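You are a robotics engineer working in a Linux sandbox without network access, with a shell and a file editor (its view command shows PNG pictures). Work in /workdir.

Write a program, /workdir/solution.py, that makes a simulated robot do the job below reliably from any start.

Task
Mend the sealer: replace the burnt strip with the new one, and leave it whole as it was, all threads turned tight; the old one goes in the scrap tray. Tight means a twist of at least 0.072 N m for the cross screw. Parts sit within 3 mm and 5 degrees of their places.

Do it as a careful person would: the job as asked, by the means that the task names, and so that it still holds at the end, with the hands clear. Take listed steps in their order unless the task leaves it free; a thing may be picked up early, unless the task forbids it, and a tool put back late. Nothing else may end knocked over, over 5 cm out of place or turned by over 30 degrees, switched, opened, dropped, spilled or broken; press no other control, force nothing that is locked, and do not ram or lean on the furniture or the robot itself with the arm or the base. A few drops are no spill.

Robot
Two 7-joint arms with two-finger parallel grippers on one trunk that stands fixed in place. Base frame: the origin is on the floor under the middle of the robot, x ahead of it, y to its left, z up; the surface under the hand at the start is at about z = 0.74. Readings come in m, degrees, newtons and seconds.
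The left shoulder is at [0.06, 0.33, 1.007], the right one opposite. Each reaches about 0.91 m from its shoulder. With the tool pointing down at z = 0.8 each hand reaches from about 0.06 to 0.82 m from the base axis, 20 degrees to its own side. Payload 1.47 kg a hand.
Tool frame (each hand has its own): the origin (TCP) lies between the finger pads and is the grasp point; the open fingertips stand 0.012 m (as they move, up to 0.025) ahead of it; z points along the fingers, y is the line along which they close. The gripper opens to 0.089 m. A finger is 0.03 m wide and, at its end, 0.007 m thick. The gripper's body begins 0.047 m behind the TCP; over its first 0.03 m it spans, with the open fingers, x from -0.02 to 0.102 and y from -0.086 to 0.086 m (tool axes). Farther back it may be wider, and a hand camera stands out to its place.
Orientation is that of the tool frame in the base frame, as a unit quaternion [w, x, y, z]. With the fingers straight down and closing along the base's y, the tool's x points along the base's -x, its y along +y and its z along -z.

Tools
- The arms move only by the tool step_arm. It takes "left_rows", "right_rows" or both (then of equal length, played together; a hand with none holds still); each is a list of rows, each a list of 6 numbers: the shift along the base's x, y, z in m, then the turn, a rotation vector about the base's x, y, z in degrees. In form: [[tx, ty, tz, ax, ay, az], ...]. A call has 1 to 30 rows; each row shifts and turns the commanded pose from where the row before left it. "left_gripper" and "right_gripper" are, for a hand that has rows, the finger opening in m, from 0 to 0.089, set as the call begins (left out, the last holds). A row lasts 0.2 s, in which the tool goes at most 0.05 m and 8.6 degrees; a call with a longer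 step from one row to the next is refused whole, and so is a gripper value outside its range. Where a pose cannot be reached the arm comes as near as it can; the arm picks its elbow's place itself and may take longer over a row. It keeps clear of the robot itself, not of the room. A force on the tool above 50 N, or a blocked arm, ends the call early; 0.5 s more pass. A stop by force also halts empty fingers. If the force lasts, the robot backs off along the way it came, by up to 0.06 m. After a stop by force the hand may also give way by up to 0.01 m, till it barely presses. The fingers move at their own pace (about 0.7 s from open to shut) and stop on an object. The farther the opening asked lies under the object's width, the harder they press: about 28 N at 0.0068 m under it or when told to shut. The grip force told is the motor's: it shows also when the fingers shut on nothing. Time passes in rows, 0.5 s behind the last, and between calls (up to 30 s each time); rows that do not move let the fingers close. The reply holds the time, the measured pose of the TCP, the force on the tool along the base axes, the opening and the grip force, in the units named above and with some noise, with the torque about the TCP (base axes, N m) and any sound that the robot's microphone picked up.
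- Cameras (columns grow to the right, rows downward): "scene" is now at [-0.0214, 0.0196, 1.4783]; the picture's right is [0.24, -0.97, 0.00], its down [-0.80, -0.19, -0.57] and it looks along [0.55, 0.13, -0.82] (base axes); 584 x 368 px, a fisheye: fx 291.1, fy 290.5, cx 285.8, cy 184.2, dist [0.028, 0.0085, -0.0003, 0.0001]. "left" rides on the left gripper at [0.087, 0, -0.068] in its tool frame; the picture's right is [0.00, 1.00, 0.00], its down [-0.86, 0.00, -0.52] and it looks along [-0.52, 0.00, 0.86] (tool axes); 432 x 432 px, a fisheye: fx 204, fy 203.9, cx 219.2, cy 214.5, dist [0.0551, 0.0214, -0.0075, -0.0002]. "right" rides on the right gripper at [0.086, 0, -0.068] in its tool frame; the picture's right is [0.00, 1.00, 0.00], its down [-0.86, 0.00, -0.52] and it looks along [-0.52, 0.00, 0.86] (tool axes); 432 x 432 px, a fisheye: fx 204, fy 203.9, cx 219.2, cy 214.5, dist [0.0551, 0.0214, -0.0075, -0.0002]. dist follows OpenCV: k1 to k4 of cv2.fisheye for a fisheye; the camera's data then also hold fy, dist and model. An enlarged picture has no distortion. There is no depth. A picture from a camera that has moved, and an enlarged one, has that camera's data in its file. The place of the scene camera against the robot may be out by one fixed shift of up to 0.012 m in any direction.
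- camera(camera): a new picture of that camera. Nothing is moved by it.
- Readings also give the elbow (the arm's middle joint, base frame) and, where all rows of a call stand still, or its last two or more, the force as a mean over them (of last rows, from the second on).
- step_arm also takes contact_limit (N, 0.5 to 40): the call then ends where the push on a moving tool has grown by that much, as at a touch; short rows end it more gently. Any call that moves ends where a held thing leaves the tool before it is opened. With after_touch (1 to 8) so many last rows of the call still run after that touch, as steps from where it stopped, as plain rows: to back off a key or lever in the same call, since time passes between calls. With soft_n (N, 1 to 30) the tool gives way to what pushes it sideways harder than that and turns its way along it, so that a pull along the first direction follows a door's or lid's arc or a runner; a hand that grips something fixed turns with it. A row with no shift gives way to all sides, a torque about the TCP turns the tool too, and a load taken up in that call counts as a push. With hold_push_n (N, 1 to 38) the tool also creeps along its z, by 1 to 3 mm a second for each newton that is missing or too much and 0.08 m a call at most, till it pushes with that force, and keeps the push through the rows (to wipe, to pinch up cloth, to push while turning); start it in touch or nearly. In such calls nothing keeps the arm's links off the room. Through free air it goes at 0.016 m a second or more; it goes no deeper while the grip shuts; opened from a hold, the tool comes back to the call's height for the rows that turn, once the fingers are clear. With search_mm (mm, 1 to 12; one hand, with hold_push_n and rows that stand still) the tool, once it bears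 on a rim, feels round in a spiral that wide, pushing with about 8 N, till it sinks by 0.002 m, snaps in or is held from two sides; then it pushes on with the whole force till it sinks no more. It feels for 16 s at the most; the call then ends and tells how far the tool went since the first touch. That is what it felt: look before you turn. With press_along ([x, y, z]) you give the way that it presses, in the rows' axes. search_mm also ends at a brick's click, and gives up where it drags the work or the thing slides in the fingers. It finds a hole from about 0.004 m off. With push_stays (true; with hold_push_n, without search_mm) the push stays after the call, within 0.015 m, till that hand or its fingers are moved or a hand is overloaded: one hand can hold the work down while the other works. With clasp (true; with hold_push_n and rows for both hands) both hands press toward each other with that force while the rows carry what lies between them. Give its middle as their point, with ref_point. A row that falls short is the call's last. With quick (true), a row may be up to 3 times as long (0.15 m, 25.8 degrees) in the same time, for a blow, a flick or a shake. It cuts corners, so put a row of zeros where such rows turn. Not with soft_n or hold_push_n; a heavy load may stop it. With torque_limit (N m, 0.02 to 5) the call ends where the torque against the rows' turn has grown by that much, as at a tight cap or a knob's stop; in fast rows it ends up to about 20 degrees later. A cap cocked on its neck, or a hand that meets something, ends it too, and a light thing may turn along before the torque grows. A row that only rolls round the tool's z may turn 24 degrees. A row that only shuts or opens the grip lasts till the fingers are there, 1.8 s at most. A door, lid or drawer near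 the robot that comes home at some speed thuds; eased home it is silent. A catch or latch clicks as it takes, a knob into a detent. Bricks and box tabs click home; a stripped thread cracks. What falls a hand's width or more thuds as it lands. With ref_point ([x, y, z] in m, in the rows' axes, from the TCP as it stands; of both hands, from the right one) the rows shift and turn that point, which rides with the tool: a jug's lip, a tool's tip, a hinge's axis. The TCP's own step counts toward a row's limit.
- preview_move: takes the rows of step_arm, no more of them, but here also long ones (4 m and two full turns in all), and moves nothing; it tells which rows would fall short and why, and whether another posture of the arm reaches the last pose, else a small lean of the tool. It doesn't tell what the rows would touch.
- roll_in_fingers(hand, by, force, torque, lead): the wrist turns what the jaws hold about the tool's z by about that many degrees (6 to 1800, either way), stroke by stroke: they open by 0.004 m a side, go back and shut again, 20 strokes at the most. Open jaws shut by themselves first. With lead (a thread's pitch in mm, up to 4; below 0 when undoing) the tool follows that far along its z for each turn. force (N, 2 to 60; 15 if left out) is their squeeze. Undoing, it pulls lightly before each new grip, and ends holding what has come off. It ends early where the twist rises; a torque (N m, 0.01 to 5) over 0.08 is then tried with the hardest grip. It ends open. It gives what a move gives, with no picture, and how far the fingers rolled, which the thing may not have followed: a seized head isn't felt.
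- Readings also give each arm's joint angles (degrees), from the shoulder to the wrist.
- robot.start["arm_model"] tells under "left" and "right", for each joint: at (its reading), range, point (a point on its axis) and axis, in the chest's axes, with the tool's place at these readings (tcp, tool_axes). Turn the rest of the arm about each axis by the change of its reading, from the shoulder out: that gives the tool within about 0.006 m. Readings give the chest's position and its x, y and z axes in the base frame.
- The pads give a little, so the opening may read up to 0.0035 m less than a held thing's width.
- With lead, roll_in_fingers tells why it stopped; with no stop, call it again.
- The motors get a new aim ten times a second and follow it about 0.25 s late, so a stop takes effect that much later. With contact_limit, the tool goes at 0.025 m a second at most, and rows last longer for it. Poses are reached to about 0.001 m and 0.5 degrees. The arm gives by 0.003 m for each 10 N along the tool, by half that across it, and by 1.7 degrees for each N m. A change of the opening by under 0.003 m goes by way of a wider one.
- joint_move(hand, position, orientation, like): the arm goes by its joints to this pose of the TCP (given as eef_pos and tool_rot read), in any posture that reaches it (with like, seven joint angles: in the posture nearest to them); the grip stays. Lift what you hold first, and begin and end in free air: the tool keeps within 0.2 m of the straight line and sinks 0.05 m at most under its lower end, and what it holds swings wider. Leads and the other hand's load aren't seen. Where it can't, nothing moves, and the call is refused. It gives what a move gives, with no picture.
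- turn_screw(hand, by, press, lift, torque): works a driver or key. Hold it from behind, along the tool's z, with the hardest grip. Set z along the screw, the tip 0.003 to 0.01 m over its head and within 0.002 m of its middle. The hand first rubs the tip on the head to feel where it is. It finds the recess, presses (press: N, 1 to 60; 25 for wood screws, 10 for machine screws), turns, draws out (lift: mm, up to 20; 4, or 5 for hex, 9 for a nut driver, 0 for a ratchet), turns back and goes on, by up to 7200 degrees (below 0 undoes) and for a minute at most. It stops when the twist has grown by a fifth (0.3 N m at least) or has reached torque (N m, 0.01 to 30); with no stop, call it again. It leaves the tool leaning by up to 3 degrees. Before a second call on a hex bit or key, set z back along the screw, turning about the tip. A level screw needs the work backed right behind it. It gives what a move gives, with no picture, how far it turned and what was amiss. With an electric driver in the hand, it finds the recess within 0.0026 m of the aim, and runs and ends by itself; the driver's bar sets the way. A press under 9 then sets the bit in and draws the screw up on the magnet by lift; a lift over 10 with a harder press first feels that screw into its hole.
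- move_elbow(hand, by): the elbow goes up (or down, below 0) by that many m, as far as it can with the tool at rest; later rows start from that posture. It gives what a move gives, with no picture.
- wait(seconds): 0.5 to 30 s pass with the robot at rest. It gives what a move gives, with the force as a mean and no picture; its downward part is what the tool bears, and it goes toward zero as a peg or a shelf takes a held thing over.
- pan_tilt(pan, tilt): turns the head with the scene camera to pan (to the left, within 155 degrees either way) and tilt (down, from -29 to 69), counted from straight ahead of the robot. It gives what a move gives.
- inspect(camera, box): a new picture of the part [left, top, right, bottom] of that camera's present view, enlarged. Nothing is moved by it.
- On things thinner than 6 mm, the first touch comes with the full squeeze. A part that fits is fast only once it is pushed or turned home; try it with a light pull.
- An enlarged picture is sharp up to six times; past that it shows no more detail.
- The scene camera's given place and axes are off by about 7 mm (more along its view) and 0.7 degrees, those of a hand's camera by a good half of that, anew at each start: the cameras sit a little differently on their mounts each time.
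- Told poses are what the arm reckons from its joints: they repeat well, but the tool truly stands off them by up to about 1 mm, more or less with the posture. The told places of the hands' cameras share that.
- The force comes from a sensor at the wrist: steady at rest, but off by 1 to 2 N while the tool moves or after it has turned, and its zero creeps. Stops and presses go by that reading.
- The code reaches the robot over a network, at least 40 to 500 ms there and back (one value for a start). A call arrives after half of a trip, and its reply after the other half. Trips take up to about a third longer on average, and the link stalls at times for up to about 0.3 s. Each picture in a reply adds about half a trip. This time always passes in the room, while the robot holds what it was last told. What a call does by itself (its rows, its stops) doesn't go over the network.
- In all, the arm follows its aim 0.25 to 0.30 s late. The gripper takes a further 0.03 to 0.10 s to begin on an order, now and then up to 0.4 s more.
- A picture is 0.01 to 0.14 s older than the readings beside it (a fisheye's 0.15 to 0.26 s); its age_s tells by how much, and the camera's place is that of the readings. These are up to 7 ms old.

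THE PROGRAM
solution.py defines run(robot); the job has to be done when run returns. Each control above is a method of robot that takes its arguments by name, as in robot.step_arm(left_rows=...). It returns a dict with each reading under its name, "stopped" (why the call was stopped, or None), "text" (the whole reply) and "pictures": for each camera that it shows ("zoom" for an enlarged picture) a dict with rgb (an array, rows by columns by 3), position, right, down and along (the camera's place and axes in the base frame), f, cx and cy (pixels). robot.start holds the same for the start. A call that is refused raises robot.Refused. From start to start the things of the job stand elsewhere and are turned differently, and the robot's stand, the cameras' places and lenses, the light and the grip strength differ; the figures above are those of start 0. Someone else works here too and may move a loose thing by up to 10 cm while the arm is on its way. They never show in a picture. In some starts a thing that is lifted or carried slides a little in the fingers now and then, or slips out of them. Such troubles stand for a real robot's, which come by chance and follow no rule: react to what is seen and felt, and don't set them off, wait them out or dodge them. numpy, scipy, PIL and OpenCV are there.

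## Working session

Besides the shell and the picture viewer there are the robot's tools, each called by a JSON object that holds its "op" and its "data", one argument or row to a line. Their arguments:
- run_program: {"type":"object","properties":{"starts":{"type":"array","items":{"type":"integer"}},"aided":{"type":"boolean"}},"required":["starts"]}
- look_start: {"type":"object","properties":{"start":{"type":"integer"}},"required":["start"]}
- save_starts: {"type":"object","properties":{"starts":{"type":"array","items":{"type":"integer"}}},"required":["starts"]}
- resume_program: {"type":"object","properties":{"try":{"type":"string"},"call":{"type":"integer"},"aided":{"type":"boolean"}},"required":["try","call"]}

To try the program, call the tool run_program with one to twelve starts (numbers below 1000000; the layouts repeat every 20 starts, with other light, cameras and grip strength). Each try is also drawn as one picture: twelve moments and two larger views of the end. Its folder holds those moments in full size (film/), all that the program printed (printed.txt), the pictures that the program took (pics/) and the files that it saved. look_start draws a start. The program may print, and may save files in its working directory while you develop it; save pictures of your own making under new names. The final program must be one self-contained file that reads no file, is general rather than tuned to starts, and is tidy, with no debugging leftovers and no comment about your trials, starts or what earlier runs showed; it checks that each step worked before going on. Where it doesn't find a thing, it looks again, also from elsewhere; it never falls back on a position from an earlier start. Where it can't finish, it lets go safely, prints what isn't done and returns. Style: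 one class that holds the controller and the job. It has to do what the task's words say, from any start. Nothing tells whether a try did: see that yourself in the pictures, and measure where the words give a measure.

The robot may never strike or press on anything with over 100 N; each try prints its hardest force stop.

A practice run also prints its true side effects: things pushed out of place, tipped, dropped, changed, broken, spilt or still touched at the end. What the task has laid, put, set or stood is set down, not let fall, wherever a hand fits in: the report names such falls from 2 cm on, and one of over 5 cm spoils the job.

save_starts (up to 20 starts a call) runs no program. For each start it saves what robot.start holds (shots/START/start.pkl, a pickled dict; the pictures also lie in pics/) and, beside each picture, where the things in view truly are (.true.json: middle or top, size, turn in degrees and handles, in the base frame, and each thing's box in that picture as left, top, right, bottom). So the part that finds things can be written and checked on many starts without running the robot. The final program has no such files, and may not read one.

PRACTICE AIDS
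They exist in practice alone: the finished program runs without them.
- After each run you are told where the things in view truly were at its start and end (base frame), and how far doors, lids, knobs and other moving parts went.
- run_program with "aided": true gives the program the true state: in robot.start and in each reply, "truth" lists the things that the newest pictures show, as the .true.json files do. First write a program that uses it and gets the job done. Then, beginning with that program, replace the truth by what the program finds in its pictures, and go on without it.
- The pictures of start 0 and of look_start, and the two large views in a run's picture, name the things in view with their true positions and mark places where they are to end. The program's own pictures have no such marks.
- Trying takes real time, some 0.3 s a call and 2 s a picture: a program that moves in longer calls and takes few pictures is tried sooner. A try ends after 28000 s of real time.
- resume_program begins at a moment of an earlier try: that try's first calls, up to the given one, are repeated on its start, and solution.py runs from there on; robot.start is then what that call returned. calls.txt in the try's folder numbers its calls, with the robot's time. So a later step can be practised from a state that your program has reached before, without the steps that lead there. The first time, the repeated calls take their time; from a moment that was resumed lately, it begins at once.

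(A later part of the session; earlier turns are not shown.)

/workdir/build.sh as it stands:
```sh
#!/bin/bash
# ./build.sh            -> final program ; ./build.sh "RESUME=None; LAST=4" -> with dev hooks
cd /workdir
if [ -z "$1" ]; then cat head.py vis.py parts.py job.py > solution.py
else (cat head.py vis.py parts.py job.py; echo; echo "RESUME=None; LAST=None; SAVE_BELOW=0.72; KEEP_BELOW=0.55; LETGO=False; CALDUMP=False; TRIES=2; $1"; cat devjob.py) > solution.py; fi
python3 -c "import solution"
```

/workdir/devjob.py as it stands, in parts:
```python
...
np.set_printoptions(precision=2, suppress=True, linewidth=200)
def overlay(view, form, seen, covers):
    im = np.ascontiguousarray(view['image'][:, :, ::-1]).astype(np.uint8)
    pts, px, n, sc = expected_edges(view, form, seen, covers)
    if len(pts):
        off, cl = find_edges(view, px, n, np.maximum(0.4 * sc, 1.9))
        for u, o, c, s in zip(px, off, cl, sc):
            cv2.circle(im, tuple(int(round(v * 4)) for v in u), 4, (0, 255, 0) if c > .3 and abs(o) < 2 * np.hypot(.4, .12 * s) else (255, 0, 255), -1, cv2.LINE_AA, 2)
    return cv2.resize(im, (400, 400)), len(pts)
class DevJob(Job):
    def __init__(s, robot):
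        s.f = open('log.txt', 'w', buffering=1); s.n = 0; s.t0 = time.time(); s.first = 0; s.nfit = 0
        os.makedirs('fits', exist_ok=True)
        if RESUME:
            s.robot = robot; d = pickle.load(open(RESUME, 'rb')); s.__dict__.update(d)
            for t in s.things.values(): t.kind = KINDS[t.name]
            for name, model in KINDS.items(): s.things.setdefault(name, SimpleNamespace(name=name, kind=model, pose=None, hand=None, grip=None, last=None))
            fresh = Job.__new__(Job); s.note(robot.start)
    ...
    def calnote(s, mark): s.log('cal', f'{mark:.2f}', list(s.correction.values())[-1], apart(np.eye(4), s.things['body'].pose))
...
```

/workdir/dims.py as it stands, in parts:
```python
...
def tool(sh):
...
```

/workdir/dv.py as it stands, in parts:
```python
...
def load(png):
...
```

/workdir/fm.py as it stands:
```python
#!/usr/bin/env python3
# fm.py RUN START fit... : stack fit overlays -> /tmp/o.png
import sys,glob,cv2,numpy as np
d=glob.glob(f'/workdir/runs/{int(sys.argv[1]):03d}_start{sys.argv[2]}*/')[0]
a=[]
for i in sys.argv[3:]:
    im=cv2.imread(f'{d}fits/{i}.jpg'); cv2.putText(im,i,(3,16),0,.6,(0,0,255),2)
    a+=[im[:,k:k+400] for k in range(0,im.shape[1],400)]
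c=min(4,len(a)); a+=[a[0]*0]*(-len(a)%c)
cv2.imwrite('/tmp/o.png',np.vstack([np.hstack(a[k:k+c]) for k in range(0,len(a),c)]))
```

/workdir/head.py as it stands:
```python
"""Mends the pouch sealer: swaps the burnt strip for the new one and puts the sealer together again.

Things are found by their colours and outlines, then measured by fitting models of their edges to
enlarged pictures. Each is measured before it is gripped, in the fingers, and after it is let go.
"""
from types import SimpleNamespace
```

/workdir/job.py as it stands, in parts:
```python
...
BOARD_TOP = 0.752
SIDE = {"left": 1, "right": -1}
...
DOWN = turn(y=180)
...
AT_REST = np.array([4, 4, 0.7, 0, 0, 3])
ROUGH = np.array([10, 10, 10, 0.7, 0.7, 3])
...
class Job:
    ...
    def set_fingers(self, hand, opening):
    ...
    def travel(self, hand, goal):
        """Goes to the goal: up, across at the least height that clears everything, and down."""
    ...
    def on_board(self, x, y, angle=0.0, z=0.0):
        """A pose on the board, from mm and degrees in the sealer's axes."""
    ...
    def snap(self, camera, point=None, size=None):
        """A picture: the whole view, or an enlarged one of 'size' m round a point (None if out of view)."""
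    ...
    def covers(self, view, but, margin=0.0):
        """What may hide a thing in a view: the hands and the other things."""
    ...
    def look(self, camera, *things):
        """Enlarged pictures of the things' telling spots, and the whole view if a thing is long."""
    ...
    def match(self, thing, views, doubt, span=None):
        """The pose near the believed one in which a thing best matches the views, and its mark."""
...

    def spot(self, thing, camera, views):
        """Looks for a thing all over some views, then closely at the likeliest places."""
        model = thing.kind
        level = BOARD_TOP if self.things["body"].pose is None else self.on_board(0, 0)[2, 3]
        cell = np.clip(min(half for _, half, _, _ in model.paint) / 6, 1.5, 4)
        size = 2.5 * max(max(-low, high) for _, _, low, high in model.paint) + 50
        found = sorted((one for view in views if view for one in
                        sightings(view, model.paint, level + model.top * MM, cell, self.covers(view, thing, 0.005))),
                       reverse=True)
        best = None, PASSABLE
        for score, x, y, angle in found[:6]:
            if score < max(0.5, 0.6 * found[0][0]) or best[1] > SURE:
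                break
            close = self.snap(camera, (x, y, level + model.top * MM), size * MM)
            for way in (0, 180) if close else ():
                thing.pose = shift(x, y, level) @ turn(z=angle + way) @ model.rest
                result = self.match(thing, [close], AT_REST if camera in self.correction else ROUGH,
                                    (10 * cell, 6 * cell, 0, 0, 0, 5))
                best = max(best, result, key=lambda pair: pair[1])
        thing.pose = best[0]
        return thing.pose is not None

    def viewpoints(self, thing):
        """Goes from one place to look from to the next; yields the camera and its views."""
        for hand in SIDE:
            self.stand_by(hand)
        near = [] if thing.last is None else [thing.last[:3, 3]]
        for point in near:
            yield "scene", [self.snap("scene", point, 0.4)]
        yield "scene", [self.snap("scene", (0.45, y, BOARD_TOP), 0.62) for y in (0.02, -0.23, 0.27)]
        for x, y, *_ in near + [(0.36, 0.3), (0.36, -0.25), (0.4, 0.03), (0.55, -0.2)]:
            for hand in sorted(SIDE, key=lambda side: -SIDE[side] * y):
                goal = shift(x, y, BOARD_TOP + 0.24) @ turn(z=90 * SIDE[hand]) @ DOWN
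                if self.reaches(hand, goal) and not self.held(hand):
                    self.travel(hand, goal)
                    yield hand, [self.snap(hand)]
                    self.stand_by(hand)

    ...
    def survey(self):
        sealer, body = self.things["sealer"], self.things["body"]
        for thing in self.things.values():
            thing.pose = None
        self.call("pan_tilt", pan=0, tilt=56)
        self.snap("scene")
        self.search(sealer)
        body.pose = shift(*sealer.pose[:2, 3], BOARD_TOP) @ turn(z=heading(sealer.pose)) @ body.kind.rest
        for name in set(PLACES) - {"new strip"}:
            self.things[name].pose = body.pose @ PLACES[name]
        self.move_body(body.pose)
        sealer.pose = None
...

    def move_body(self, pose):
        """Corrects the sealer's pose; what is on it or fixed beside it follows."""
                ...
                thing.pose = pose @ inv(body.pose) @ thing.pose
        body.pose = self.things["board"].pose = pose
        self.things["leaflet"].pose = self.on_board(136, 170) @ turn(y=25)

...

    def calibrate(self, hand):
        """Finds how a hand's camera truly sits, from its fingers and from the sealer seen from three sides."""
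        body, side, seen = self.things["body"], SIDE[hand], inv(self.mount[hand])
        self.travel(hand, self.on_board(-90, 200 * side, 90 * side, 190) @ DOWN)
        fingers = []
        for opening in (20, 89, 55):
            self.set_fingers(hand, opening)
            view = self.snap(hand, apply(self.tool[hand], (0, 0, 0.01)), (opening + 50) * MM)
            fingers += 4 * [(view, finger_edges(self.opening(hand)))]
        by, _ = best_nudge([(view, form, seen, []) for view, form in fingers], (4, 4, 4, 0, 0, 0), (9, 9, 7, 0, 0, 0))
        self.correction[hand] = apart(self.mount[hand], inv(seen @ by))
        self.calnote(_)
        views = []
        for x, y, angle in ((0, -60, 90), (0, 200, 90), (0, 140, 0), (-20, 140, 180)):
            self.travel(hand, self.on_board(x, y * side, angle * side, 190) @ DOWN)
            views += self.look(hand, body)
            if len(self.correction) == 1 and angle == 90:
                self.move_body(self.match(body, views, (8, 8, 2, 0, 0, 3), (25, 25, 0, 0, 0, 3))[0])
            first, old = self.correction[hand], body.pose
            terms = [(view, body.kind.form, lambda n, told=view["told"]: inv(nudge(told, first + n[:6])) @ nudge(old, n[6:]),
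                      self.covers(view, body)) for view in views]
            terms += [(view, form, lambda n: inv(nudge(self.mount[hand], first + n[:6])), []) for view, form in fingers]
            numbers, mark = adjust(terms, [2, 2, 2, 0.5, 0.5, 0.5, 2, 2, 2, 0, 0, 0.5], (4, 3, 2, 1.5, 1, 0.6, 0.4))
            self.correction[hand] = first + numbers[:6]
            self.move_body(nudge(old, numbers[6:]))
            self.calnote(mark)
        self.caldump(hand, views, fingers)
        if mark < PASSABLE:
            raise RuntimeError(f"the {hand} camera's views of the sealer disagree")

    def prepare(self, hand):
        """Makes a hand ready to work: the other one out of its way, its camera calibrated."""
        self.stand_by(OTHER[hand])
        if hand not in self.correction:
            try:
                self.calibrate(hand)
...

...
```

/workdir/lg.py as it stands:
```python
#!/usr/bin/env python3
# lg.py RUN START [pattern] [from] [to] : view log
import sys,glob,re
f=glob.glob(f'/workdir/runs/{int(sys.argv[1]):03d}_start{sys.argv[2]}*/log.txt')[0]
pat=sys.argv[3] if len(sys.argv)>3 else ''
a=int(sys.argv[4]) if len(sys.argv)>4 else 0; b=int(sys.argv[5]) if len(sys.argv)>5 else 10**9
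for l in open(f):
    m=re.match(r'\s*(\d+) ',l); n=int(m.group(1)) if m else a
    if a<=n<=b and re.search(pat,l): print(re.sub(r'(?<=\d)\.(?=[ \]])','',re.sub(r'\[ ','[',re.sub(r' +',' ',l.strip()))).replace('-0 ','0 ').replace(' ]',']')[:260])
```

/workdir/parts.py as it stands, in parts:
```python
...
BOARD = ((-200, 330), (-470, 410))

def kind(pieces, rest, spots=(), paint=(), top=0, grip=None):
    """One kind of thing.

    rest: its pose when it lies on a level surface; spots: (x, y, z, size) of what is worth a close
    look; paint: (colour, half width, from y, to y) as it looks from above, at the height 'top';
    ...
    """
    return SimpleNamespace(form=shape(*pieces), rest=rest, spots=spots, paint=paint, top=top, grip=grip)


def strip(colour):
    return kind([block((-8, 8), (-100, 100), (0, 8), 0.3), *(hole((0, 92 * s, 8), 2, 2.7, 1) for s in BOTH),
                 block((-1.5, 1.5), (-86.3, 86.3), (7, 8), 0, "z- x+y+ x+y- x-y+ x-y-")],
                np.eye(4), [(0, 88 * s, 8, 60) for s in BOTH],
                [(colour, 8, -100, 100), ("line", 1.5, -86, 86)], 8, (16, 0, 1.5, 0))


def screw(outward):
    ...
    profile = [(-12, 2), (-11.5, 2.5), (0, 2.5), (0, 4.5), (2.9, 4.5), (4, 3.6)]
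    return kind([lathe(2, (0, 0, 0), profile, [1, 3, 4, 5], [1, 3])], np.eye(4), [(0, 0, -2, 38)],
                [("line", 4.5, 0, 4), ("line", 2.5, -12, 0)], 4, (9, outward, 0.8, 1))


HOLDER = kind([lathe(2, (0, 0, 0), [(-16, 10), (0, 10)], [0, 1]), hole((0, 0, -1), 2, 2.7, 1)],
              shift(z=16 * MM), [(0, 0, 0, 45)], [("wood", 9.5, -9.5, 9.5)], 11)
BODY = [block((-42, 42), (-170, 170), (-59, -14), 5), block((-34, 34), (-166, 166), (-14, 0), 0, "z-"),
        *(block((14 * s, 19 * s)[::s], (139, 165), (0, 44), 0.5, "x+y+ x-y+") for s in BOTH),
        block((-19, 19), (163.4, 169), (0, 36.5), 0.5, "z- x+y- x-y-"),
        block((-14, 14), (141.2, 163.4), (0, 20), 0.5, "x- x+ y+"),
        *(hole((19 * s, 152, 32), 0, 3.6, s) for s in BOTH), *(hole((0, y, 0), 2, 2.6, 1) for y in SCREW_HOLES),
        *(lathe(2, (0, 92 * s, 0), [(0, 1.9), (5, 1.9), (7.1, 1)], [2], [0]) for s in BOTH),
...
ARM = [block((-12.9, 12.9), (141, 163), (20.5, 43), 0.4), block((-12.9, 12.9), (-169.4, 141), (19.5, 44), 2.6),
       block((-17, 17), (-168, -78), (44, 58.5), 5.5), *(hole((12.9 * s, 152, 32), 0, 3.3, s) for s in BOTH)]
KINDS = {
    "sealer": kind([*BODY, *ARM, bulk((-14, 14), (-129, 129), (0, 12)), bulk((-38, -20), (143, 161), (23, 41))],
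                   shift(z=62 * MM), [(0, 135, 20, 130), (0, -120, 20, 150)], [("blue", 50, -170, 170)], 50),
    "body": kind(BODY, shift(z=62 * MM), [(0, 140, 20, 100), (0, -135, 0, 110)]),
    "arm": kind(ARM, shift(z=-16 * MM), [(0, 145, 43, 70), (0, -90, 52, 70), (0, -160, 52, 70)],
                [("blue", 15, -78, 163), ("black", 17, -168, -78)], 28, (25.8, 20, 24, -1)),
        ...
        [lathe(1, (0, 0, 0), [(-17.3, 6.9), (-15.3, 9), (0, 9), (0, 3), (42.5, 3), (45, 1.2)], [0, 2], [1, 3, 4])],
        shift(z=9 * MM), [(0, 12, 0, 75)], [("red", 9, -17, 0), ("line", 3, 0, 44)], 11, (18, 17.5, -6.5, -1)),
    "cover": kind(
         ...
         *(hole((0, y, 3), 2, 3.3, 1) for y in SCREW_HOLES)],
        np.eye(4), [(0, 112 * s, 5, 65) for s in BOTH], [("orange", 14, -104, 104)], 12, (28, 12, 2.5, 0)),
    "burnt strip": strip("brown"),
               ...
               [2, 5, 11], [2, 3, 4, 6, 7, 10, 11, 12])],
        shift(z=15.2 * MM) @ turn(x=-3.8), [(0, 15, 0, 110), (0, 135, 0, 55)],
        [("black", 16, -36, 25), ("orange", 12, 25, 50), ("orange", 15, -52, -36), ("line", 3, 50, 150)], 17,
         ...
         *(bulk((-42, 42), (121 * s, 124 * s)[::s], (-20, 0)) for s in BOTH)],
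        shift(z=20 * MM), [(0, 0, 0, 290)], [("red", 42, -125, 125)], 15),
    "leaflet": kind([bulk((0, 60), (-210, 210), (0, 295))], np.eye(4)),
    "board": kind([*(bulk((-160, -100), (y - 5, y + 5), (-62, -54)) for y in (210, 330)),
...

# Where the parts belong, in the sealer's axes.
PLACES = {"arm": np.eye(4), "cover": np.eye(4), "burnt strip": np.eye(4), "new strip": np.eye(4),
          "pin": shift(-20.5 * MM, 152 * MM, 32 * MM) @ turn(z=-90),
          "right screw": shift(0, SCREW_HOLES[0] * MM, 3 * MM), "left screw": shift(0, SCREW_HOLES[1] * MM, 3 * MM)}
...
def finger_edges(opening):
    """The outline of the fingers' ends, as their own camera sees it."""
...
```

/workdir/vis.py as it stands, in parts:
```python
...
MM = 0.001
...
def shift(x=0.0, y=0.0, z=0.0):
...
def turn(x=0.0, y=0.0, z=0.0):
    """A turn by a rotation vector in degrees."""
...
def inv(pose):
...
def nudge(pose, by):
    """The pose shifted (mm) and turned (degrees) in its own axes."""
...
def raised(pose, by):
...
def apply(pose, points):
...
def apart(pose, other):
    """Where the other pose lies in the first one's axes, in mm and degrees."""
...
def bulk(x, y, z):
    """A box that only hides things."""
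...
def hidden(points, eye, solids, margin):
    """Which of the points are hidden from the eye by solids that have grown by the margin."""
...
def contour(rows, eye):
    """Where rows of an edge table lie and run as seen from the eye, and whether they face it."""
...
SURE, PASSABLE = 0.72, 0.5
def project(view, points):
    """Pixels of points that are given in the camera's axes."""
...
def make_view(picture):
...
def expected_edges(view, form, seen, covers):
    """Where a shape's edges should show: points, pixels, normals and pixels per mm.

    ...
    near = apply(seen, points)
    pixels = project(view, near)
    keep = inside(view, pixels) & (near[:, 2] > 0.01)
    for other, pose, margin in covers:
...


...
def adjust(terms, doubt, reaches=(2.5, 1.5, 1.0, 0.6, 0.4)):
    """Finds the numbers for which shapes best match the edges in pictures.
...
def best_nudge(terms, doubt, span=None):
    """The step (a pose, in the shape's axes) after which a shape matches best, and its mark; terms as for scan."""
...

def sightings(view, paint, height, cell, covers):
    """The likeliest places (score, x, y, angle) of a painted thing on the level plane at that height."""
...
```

View /tmp/o.png

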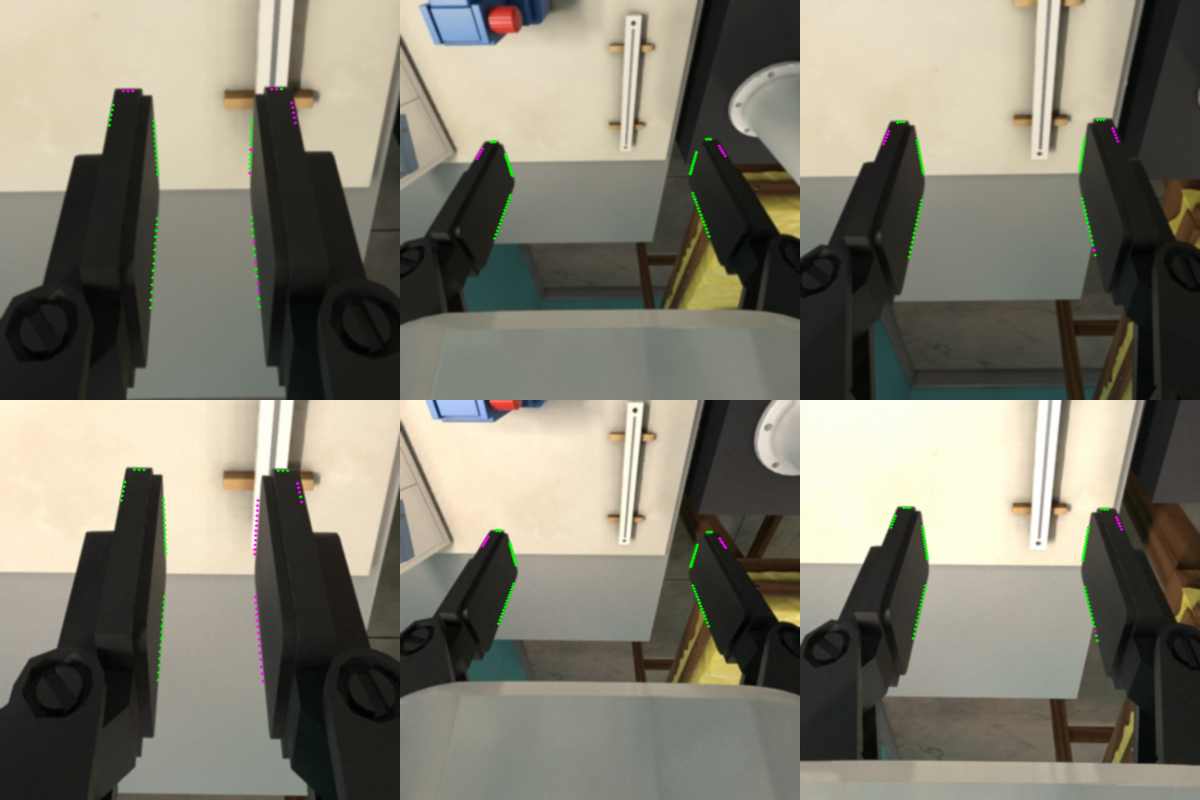

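```bash
cd /workdir && python3 - <<'EOF'
j=open('job.py').read()
a=j.index('    def calibrate(self, hand):'); b=j.index('    def prepare(self, hand):')
new='''    def calibrate(self, hand):
        """Finds how a hand's camera truly sits, from its fingers and from the sealer seen from three sides."""
        body, side, mount = self.things["body"], SIDE[hand], self.mount[hand]
        self.travel(hand, self.on_board(-90, 200 * side, 90 * side, 190) @ DOWN)
        fingers, stations = [], []
        for opening in (89, 50):
            self.set_fingers(hand, opening)
            view = self.snap(hand, apply(self.tool[hand], (0, 0, 0.01)), (opening + 50) * MM)
            fingers += 2 * [(view, finger_edges(self.opening(hand)))]
        by, _ = best_nudge([(view, form, inv(mount), []) for view, form in fingers], (4, 4, 4, 0, 0, 0), (9, 9, 7, 0, 0, 0))
        self.correction[hand] = apart(mount, inv(by) @ mount)
        for x, y, angle in ((0, -60, 90), (0, 200, 90), (0, 140, 0), (-20, 140, 180)):
            self.travel(hand, self.on_board(x, y * side, angle * side, 190) @ DOWN)
            stations.append(self.look(hand, body))
            if len(stations) == 1:
                self.move_body(self.match(body, stations[0], (8, 8, 2, 0, 0, 2), (25, 25, 0, 0, 0, 0))[0])
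            camera, sealer = self.correction[hand], body.pose

            def seen(numbers, view, k):
                """The numbers: the camera's error, the sealer's, and the arm's at each station."""
                arm = shift(*numbers[12 + 3 * k:15 + 3 * k] * MM)
                return inv(nudge(view["told"], camera + numbers[:6])) @ arm @ nudge(sealer, numbers[6:12])

            terms = [(view, body.kind.form, partial(seen, view=view, k=k), self.covers(view, body))
                     for k, views in enumerate(stations) for view in views]
            terms += [(view, form, lambda numbers: inv(nudge(mount, camera + numbers[:6])), []) for view, form in fingers]
            doubt = [2, 2, 2, 0.5, 0.5, 0.5, 2, 2, 2, 0, 0, 0.5] + [0.6] * 3 * len(stations)
            numbers, mark = adjust(terms, doubt, (4, 3, 2, 1.5, 1, 0.6, 0.4))
            self.correction[hand] = camera + numbers[:6]
            self.move_body(nudge(sealer, numbers[6:12]))
            self.calnote(mark)
        if mark < PASSABLE:
            raise RuntimeError(f"the {hand} camera's views of the sealer disagree")

'''
j=j[:a]+new+j[b:]
a=j.index('    def spot(self, thing'); b=j.index('    def viewpoints(self')
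new='''    def spot(self, thing, camera, views):
        """Looks for a thing all over some views, then closely at the likeliest places."""
        model, known = thing.kind, self.things["body"].pose is not None
        board, area = (self.on_board(0, 0), BOARD) if known else (shift(z=BOARD_TOP), ((200, 850), (-500, 500)))
        level = raised(board, model.top * MM)
        cell = np.clip(min(half for _, half, _, _ in model.paint) / 6, 1.5, 4)
        size = 2.5 * max(max(-low, high) for _, _, low, high in model.paint) + 50
        found = sorted((one for view in views if view for one in
                        sightings(view, model.paint, level, area, cell, self.covers(view, thing, 0.005))), reverse=True)
        best = None, PASSABLE
        for score, x, y, angle in found[:6]:
            if score < max(0.5, 0.6 * found[0][0]):
                break
            close = self.snap(camera, apply(level, (x, y, 0)), size * MM)
            for lie in model.lies if close else ():
                thing.pose = board @ shift(x, y) @ turn(z=angle) @ lie
                result = self.match(thing, [close], AT_REST if camera in self.correction else ROUGH,
                                    (10 * cell, 6 * cell, 0, 0, 0, 5))
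                best = max(best, result, key=lambda pair: pair[1])
            if best[1] > SURE:
                break
        thing.pose = best[0]
        return thing.pose is not None

'''
j=j[:a]+new+j[b:]
j=j.replace("kind.rest","kind.lies[0]")
open('job.py','w').write(j)
h=open('head.py').read().replace("from types import","from functools import partial\nfrom types import")
open('head.py','w').write(h)
v=open('vis.py').read()
old=v[v.index('def sightings('):v.index('    pixels = project(view, near)\n    free')]
v=v.replace(old,'''def sightings(view, paint, level, area, cell, covers):
    """The likeliest places (score, x, y, angle) of a painted thing within an area of the level's xy plane."""
    ticks = [np.arange(low + 3, high - 3, cell) * MM for low, high in area]
    grid = np.stack(np.meshgrid(*ticks, [0.0]), -1)[:, :, 0]
    near = apply(inv(view["pose"]) @ level, grid)
''')
open('vis.py','w').write(v)
p=open('parts.py').read()
p=p.replace("def kind(pieces, rest,","def kind(pieces, lies=(),").replace("rest: its pose when it lies on a level surface; spots","lies: its poses on a level surface, the usual one first; spots").replace("rest=rest","lies=lies")
p=p.replace('''                np.eye(4), [(0, 88 * s, 8, 60)''','''                [np.eye(4), shift(z=8 * MM)], [(0, 88 * s, 8, 60)''')
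p=p.replace("[1, 3])], np.eye(4), [(0, 0, -2, 38)]","[1, 3])], [np.eye(4)], [(0, 0, -2, 38)]")
p=p.replace("shift(z=16 * MM), [(0, 0, 0, 45)]","[shift(z=16 * MM)], [(0, 0, 0, 45)]")
p=p.replace("shift(z=62 * MM), [(0, 135, 20, 130)","either_way(shift(z=62 * MM)), [(0, 135, 20, 130)").replace("kind(BODY, shift(z=62 * MM),","kind(BODY, [shift(z=62 * MM)],")
p=p.replace("kind(ARM, shift(z=-16 * MM),","kind(ARM, [shift(z=-16 * MM)],").replace("        shift(z=9 * MM), [(0, 12","        [shift(z=9 * MM)], [(0, 12")
p=p.replace("        np.eye(4), [(0, 112 * s","        [np.eye(4)], [(0, 112 * s").replace("        shift(z=15.2 * MM) @ turn(x=-3.8), [","        [shift(z=15.2 * MM) @ turn(x=-3.8)], [")
p=p.replace("        shift(z=20 * MM), [(0, 0, 0, 290)]","        [shift(z=20 * MM)], [(0, 0, 0, 290)]")
a=p.index('    "leaflet": kind('); b=p.index('}\n\n# Where the parts')
p=p[:a]+'''    "leaflet": kind([bulk((0, 60), (-210, 210), (0, 295))]),
    "rests": kind([bulk((-150, -110), (y - 5, y + 5), (-62, -54)) for y in (210, 330)]),
'''+p[b:]
p=p.replace('def strip(colour):','def either_way(pose):\n    return [pose, turn(z=180) @ pose]\n\n\ndef strip(colour):')
open('parts.py','w').write(p)
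j=open('job.py').read().replace('self.things["board"]','self.things["rests"]')
open('job.py','w').write(j)
EOF
./build.sh "LAST=4; SAVE_BELOW=1.1"; grep -n "rest" parts.py
```

```text
89:    "rests": kind([bulk((-150, -110), (y - 5, y + 5), (-62, -54)) for y in (210, 330)]),
```

{"op": "run_program", "data": {
  "starts": [0,35,47],
  "aided": true
}}

```text
start 0: the program ran to its end; ended at 310 s after 235 calls; force stops 0; side effects: none; picture: runs/022_start0/film.png
truly, at the start (base frame, m): new strip middle [0.272, 0.3, 0.764], turned -90.0 degrees; strip cover middle [0.402, 0.03, 0.82], turned -90.0 degrees; sealer arm middle [0.402, 0.027, 0.851], turned -90.0 degrees; hinge pin middle [0.395, 0.182, 0.846], turned -90.0 degrees; sealer scrap top [0.48, -0.305, 0.756], turned -90.0 degrees; sealer body middle [0.4, 0.03, 0.805], turned -90.0 degrees; scrap tray middle [0.48, -0.305, 0.762], turned -90.0 degrees; sealer board middle [0.467, 0.0, 0.754], turned -90.0 degrees; cross screwdriver middle [0.262, -0.27, 0.767], turned 90.0 degrees; leaflet middle [0.635, 0.2, 0.885], turned -90.0 degrees
truly, at the end (base frame, m): new strip middle [0.246, 0.03, 0.756], turned -90.0 degrees; strip cover middle [0.402, 0.03, 0.82], turned -90.0 degrees; sealer arm middle [0.296, 0.029, 0.773], turned -90.0 degrees; hinge pin middle [0.396, 0.303, 0.761], turned -90.0 degrees; sealer scrap top [0.48, -0.305, 0.756], turned -90.0 degrees; sealer body middle [0.4, 0.03, 0.805], turned -90.0 degrees; sealer board middle [0.467, 0.0, 0.754], turned -90.0 degrees; cross screwdriver middle [0.262, -0.27, 0.767], turned 90.0 degrees; scrap tray middle [0.48, -0.305, 0.762], turned -90.0 degrees; leaflet middle [0.635, 0.2, 0.885], turned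 -90.0 degrees
The sealer is mended.

start 35: the program ran to its end; ended at 249 s after 185 calls; force stops 0; side effects: none; picture: runs/022_start35/film.png
truly, at the start (base frame, m): new strip middle [0.372, 0.25, 0.764], turned -90.0 degrees; strip cover middle [0.502, -0.02, 0.82], turned -90.0 degrees; sealer arm middle [0.502, -0.023, 0.851], turned -90.0 degrees; hinge pin middle [0.495, 0.132, 0.846], turned -90.0 degrees; sealer scrap top [0.58, -0.355, 0.756], turned -90.0 degrees; sealer body middle [0.5, -0.02, 0.805], turned -90.0 degrees; cross screwdriver middle [0.362, -0.32, 0.767], turned 90.0 degrees; sealer board middle [0.567, -0.05, 0.754], turned -90.0 degrees
truly, at the end (base frame, m): new strip middle [0.346, -0.02, 0.756], turned -90.0 degrees; strip cover middle [0.502, -0.02, 0.82], turned -90.0 degrees; sealer arm middle [0.396, -0.022, 0.773], turned -90.0 degrees; hinge pin middle [0.497, 0.253, 0.761], turned -90.0 degrees; sealer scrap top [0.58, -0.355, 0.756], turned -90.0 degrees; sealer body middle [0.501, -0.02, 0.805], turned -90.0 degrees; sealer board middle [0.567, -0.05, 0.754], turned -90.0 degrees; cross screwdriver middle [0.362, -0.32, 0.767], turned 90.0 degrees; scrap tray middle [0.58, -0.355, 0.762], turned -90.0 degrees; leaflet middle [0.735, 0.15, 0.885], turned -90.0 degrees
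The sealer is mended.

start 47: the program ran to its end; ended at 306 s after 267 calls; force stops 0; side effects: none; picture: runs/022_start47/film.png
truly, at the start (base frame, m): new strip middle [0.272, 0.4, 0.764], turned -90.0 degrees; strip cover middle [0.402, 0.13, 0.82], turned -90.0 degrees; sealer arm middle [0.402, 0.127, 0.851], turned -90.0 degrees; hinge pin middle [0.395, 0.282, 0.846], turned -90.0 degrees; sealer scrap top [0.48, -0.205, 0.756], turned -90.0 degrees; sealer body middle [0.401, 0.13, 0.805], turned -90.0 degrees; sealer board middle [0.467, 0.1, 0.754], turned -90.0 degrees; leaflet middle [0.635, 0.3, 0.885], turned -90.0 degrees; scrap tray middle [0.48, -0.205, 0.762], turned -90.0 degrees; cross screwdriver middle [0.262, -0.17, 0.767], turned 90.0 degrees
truly, at the end (base frame, m): new strip middle [0.246, 0.129, 0.756], turned -90.0 degrees; strip cover middle [0.402, 0.13, 0.82], turned -90.0 degrees; sealer arm middle [0.296, 0.128, 0.773], turned -90.0 degrees; sealer scrap top [0.48, -0.205, 0.756], turned -90.0 degrees; sealer body middle [0.401, 0.13, 0.805], turned -90.0 degrees; sealer board middle [0.467, 0.1, 0.754], turned -90.0 degrees; cross screwdriver middle [0.262, -0.17, 0.767], turned 90.0 degrees; scrap tray middle [0.48, -0.205, 0.762], turned -90.0 degrees; leaflet middle [0.635, 0.3, 0.885], turned -90.0 degrees
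Trying to lift off the arm: the arm could not be gripped.
The sealer is mended.
```

```bash
cd /workdir; ./lg.py 22 47 'fit|STEP|TROU|CAL' | cut -c1-150 | head -90
```

```text
0 0 STEP 0 find the sealer and the tools real 0
11 13 fit1 sealer 0.69 moved [24.13 5.11 -4.92 -0.87 0.46 -1.53] at [395 140.7 809.08 -0.88 0.45 -0.12]
11 13 fit2 sealer 0.32 moved [-27.15 -5.62 -5.58 0.15 -0.16 1.93] at [398.01 141.29 808.42 -0.24 -0.23 -176.65]
12 13 fit3 sealer 0.71 moved [23.92 5.13 -4.59 -0.95 0.44 -1.57] at [394.79 140.72 809.41 -0.95 0.43 -0.15]
12 13 fit4 sealer 0.36 moved [17.72 -2.75 0.45 0.13 0.17 -2] at [353.21 137.31 814.45 -0.26 0.21 179.42]
23 28 fit5 body 0.12 moved [4.75 -9.5 0.41 0 0 -0.03] at [399.51 131.21 814.41 0 0 -0.18]
35 44 CAL left [-0.47 1.81 -0.59 0.32 -0.64 -0.28] [400.4 129.33 814.1 0 0 -0.14]
40 50 CAL scene [1.91 -3.07 -3.29 0.21 0.63 0.54]
44 50 fit6 tray 0.59 moved [1.82 0.29 -0.75 0 0 -0.17] at [77.18 -335.29 -42.75 0 0 179.83]
45 50 fit7 tray 0.57 moved [1.79 0.29 -0.76 0 0 -0.15] at [77.21 -335.29 -42.76 0 0 179.85]
49 50 fit8 driver 0.72 moved [-0.39 2.25 0.16 0 0 -2.96] at [-141.98 -350.76 -46.79 -3.8 -0.18 -0.56]
53 50 fit9 new strip 0.52 moved [0.23 1.2 0.17 0 0 -0.2] at [-126.73 274.3 -61.83 0 0 179.8]
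53 50 fit10 new strip 0.80 moved [3.28 4.49 -0.28 0 0 -0.19] at [-129.78 271.01 -54.28 0 0 179.81]
57 50 fit11 left holder 0.98 moved [0.58 -2.55 0.02 0 0 -0.09] at [-61.75 -306.31 -45.98 0 0 -120.09]
61 50 fit12 right holder 0.94 moved [0.25 -2.42 0.04 0 0 -0.05] at [-61.67 -261 -45.96 0 0 -100.05]
61 50 STEP 1 pull the hinge pin real 116
65 98 fit13 pin 0.86 moved [-0.66 0.31 0.13 0 0 0.28] at [-20.19 152.66 32.13 0 0 -89.72]
67 101 fit14 pin 0.85 moved [-0.07 0.1 0.5 0 0 -0.14] at [-20.08 152.72 32.63 0 0 -89.86]
73 108 fit15 pin 0.88 moved [0.02 -0.75 0.16 0 0 -0.09] at [-20.83 152.71 32.79 0 0 -89.95]
79 118 fit16 pin H 0.93 moved [-0.02 1.67 -0.9 -0.19 0 -0.31] at [-18.93 273.85 -8.52 -0.04 0.16 -90.3]
86 126 fit17 pin H 0.96 moved [-0.05 -0.13 0.15 0.1 0 -0.09] at [-20.41 274.91 -43.45 -0.1 0.08 -89.88]
96 138 fit18 pin 0.86 moved [1.02 -0.07 0.05 0 0 0.32] at [-19.61 273.9 -52.55 -0.16 0.15 -89.69]
96 138 STEP 2 lift off the arm real 151
103 144 fit19 arm 0.65 moved [-0.36 -2.5 1.5 0 0 -0.04] at [-0.36 -2.5 1.5 0 0 -0.04]
107 148 fit20 arm 0.65 moved [0.24 0.3 -0.37 0 0 -0.02] at [-0.12 -2.19 1.13 0 0 -0.06]
114 157 fit21 arm 0.65 moved [0.2 2.78 -0.92 0 0 -0.24] at [0.08 0.59 0.21 0 0 -0.3]
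121 162 fit22 arm 0.68 moved [-0.31 -3.29 1.66 0 0 0.25] at [-0.24 -2.7 1.87 0 0 -0.05]
125 167 fit23 arm 0.77 moved [0.04 3.04 -1.05 0 0 0.05] at [-0.2 0.34 0.82 0 0 0]
132 172 fit24 arm 0.65 moved [0.21 -2.96 1.23 0 0 -0.03] at [0.01 -2.62 2.05 0 0 -0.03]
136 177 fit25 arm 0.75 moved [-0.27 0.5 -0.44 0 0 0.08] at [-0.26 -2.12 1.61 0 0 0.05]
143 185 fit26 arm 0.71 moved [0.28 2.74 -0.61 0 0 -0.21] at [0.02 0.62 1 0 0 -0.17]
150 190 fit27 arm 0.65 moved [-0.33 -3.25 0.68 0 0 0.1] at [-0.32 -2.63 1.68 0 0 -0.07]
154 195 fit28 arm 0.81 moved [0.26 3.14 -0.85 0 0 0.03] at [-0.06 0.52 0.83 0 0 -0.04]
161 199 fit29 arm 0.64 moved [-0.29 -3.06 0.82 0 0 -0.04] at [-0.35 -2.54 1.65 0 0 -0.08]
165 204 fit30 arm 0.79 moved [-0.12 3.04 -0.88 0 0 0.06] at [-0.47 0.49 0.77 0 0 -0.03]
172 209 fit31 arm 0.67 moved [0.4 -2.99 1.08 0 0 -0.03] at [-0.07 -2.49 1.85 0 0 -0.06]
176 214 fit32 arm 0.80 moved [-0.22 3.06 -1.11 0 0 0.02] at [-0.29 0.56 0.74 0 0 -0.04]
177 217 TROUBLE the arm could not be gripped
183 219 fit33 arm 0.64 moved [-0.05 -3.27 1.18 0 0 -0.01] at [-0.34 -2.71 1.92 0 0 -0.05]
187 224 fit34 arm 0.74 moved [0.11 0.67 -0.53 0 0 0.02] at [-0.23 -2.04 1.39 0 0 -0.03]
194 232 fit35 arm 0.90 moved [0 0.38 -0.56 0 0 -0.04] at [-0.23 -1.66 0.83 0 0 -0.07]
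201 240 fit36 arm H 0.83 moved [-0.06 -0.59 -0.55 -0.74 -0.17 -0.61] at [-106.67 0.5 -33.89 -0.45 -0.24 -0.37]
209 248 fit37 arm H 0.95 moved [0.07 2.37 -0.12 -0.05 0.03 -0.01] at [-106.42 2.65 -67.32 0.17 -0.05 -0.01]
222 260 fit38 arm 0.64 moved [-1.49 -2.49 0.84 0 0 0.21] at [-105.95 -2.5 -76.22 0.02 -0.14 0.09]
222 260 STEP 3 lay the new strip ready real 289
227 266 fit39 new strip 0.87 moved [-0.96 -0.98 0.79 0 0 0.17] at [-130.74 270.03 -53.5 0 0 -0.02]
231 270 fit40 new strip 0.84 moved [0.01 -0.22 -0.02 0 0 -0.05] at [-130.74 269.82 -53.52 0 0 -0.07]
239 277 fit41 new strip 0.84 moved [0.01 0.3 0.3 0 0 -0.02] at [-130.73 270.12 -53.22 0 0 -0.09]
246 284 fit42 new strip H 0.79 moved [0.12 -0.36 -0.69 0.23 -0.02 0.13] at [-156.19 -0.21 -17.22 0.35 0.12 0.01]
255 293 fit43 new strip H 0.92 moved [-0.26 0.09 0.8 -0.51 -0.06 -0.05] at [-156.6 0.41 -51.59 -0.14 0.05 -0.05]
267 305 fit44 new strip 0.94 moved [-1.75 0.13 -0.05 0 0 -0.07] at [-156.03 -0.44 -60.96 -0.2 -0.16 -0.09]
267 305 STEP 4 undo the right screw real 330
```

```bash
cd /workdir && ./fm.py 22 47 27 28 38
```

```text
(no output)
```

View /tmp/o.png

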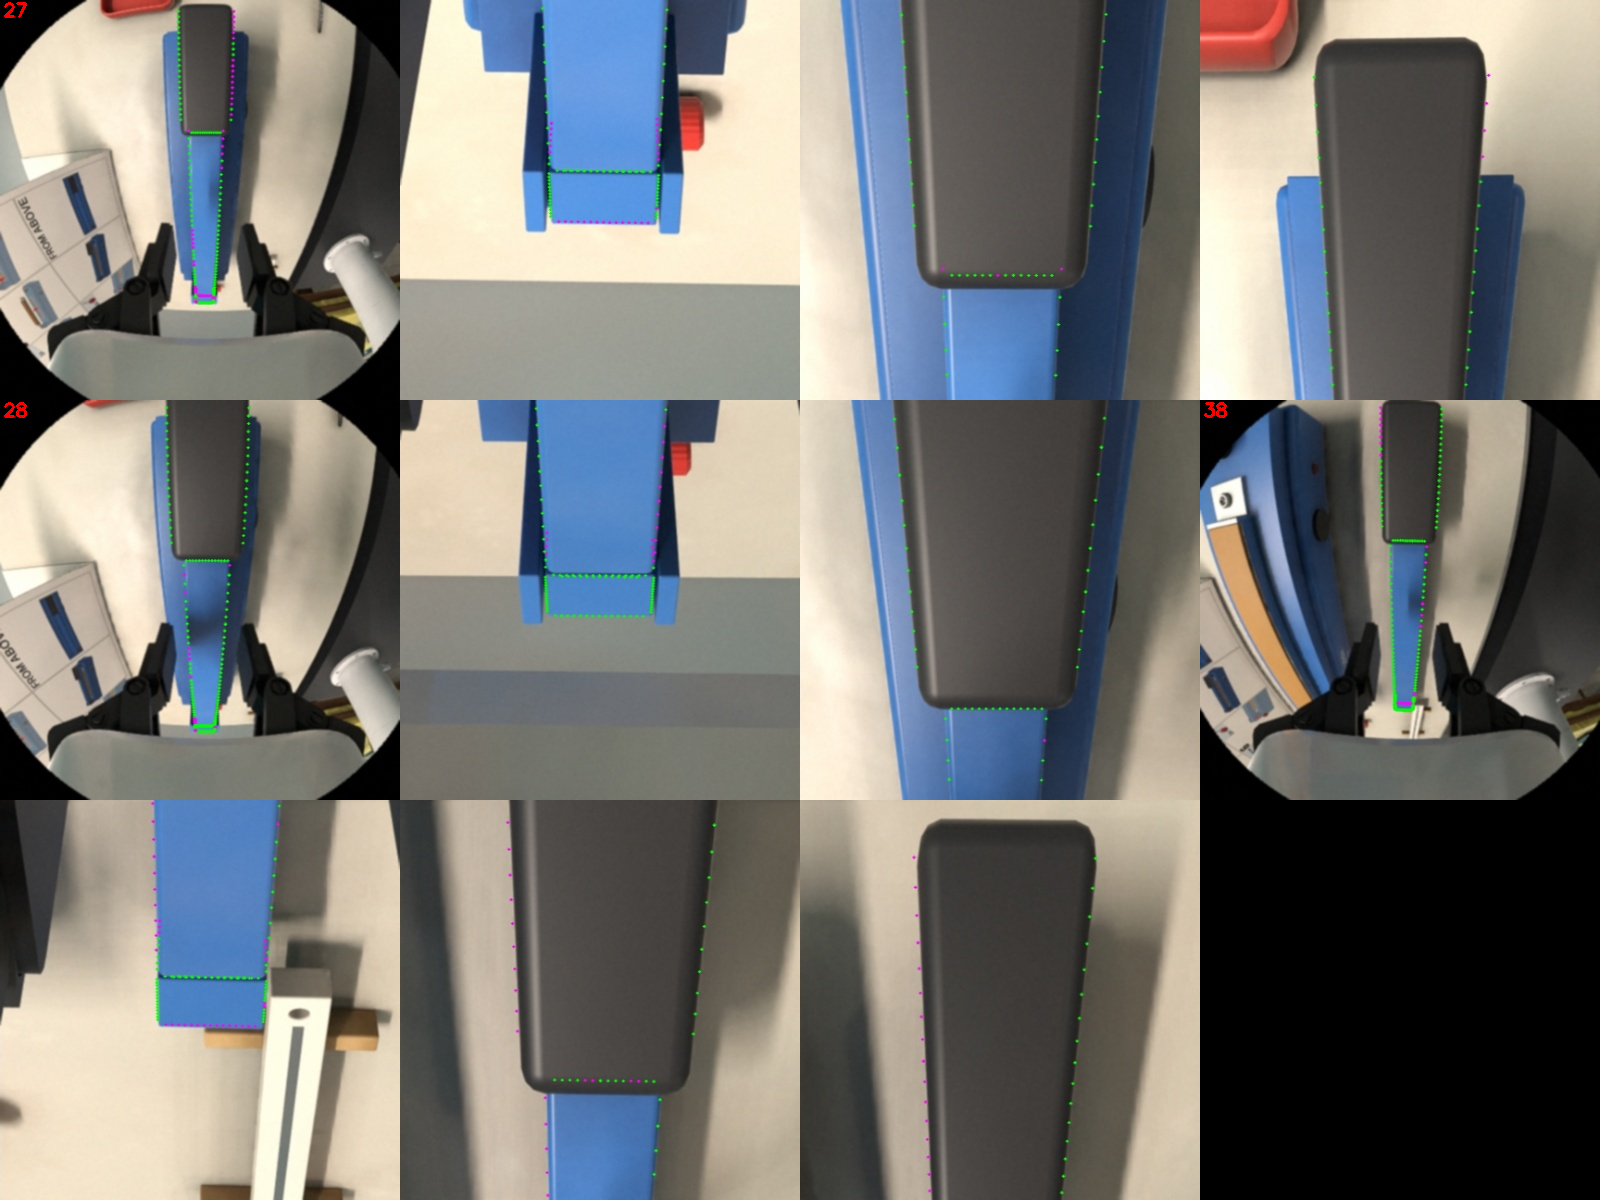

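```bash
cd /workdir && cat > t0.py <<'EOF'
import sys,time,pickle
from types import SimpleNamespace
from functools import partial
exec(open('/workdir/vis.py').read()+open('/workdir/parts.py').read())
src=open('/workdir/devjob.py').read(); exec(src[src.index('def overlay'):src.index('class DevJob')])
np.set_printoptions(precision=2,suppress=True,linewidth=200)
import glob
def loadfit(run,start,n):
    d=pickle.load(open(glob.glob(f'/workdir/runs/{run:03d}_start{start}*/fits/{n}.pkl')[0],'rb'))
    for v in d['views']: v['image']=v['image'].astype(np.float32)
    return d
EOF
python3 - <<'EOF'
exec(open('/workdir/t0.py').read())
f=KINDS['arm'].form
for eye in ([0,-.107,.16],[0,-.107,.2]):
    p,d,s=contour(f['edges'],np.array(eye))
    k=(np.abs(f['edges'][:,3])>.9)&(p[:,1]<-.15)
    print(np.unique(np.round(np.c_[p[k,1:]*1000,s[k],hidden(p[k],np.array(eye),f['solids'],-.0003)],1),axis=0))
EOF
```

```text
[[-169.2   23.1    0.     1. ]
 [-169.1   42.6    1.     1. ]
 [-167.4   52.     0.     1. ]
 [-167.4   55.5    1.     0. ]]
[[-169.3   22.9    0.     1. ]
 [-169.2   42.3    1.     1. ]
 [-167.7   51.4    0.     1. ]
 [-167.6   54.9    1.     0. ]]
```

```bash
cd /workdir && python3 - <<'EOF'
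exec(open('/workdir/t0.py').read())
import json
def load(png):
    p=json.load(open(png[:-4]+'.json')); p['rgb']=cv2.imread(png)[:,:,::-1].copy(); return p
fs=sorted(glob.glob('runs/022_start47/pics/1[45]*.png')); print([f[-12:] for f in fs])
v=make_view(load('runs/022_start47/pics/150_zoom.png')); cam=nudge(v['told'],[-0.47,1.81,-0.59,0.32,-0.64,-0.28])
P=shift(.4004,.12933,.8141)@turn(z=-.14)
print(apart(P,cam))
f=KINDS['arm'].form
pts,px,n,sc=expected_edges(v,f,inv(cam)@P,[])
print(np.c_[pts*1000,px][pts[:,1]<-.16])
EOF
```

```text
['140_left.png', '141_zoom.png', '142_zoom.png', '143_zoom.png', '145_left.png', '146_zoom.png', '147_zoom.png', '152_left.png', '153_zoom.png', '154_zoom.png', '155_zoom.png', '157_left.png', '158_zoom.png', '159_zoom.png']Traceback (most recent call last):
  File "<stdin>", line 6, in <module>
  File "<stdin>", line 4, in load
FileNotFoundError: [Errno 2] No such file or directory: 'runs/022_start47/pics/150_zoom.json'
```

```bash
cd /workdir && python3 - <<'EOF'
exec(open('/workdir/t0.py').read())
import json
def load(png):
    p=json.load(open(png[:-4]+'.json')); p['rgb']=cv2.imread(png)[:,:,::-1].copy(); return p
v=make_view(load('runs/022_start47/pics/155_zoom.png')); cam=nudge(v['told'],[-0.47,1.81,-0.59,0.32,-0.64,-0.28])
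P=shift(.4004,.12933,.8141)@turn(z=-.14)
print(apart(P,cam), v['lens'].keys(), v['image'].shape)
f=KINDS['arm'].form
pts,px,n,sc=expected_edges(v,f,inv(cam)@P,[])
print(np.c_[pts*1000,px][pts[:,1]<-.16])
for name,k in KINDS.items():
    if name in PLACES or name=='body':
        pose=P@PLACES.get(name,np.eye(4)); print(name,len(expected_edges(v,f,inv(cam)@P,[(k.form,inv(cam)@pose,-.0003)])[0]),len(pts))
EOF
```

```text
[  -0.07 -105.28  186.64   -0.52  173.12   47.43] dict_keys(['position', 'right', 'down', 'along', 'f', 'cx', 'cy', 'age_s']) (432, 432, 3)
[[  -9.97 -167.56   55.16  273.18   32.01]
 [  -8.43 -167.56   55.16  264.35   32.03]
 [  -6.9  -167.56   55.16  255.52   32.05]
 [  -5.37 -167.56   55.16  246.69   32.07]
 [  -3.83 -167.56   55.16  237.87   32.09]
 [  -2.3  -167.56   55.16  229.04   32.1 ]
 [  -0.77 -167.56   55.16  220.22   32.12]
 [   0.77 -167.56   55.16  211.4    32.14]
 [   2.3  -167.56   55.16  202.59   32.16]
 [   3.83 -167.56   55.16  193.77   32.18]
 [   5.37 -167.56   55.16  184.96   32.2 ]
 [   6.9  -167.56   55.16  176.15   32.22]
 [   8.43 -167.56   55.16  167.35   32.24]
 [   9.97 -167.56   55.16  158.54   32.26]]
body 42 42
arm 42 42
pin 42 42
cover 42 42
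burnt strip 42 42
new strip 42 42
right screw 42 42
left screw 42 42
```

```bash
cd /workdir && python3 - <<'EOF'
exec(open('/workdir/t0.py').read())
import json
def load(png):
    p=json.load(open(png[:-4]+'.json')); p['rgb']=cv2.imread(png)[:,:,::-1].copy(); return p
P=shift(.4004,.12933,.8141)@turn(z=-.14); f=KINDS['arm'].form
ims=[]
for n in (154,155):
    v=make_view(load(f'runs/022_start47/pics/{n}_zoom.png')); cam=nudge(v['told'],[-0.47,1.81,-0.59,0.32,-0.64,-0.28])
    ims.append(overlay(v,f,inv(cam)@P,[])[0])
ims.append(cv2.imread('runs/022_start47/fits/27.jpg')[:,-400:])
cv2.imwrite('/tmp/o.png',np.hstack(ims))
EOF
```

```text
(no output)
```

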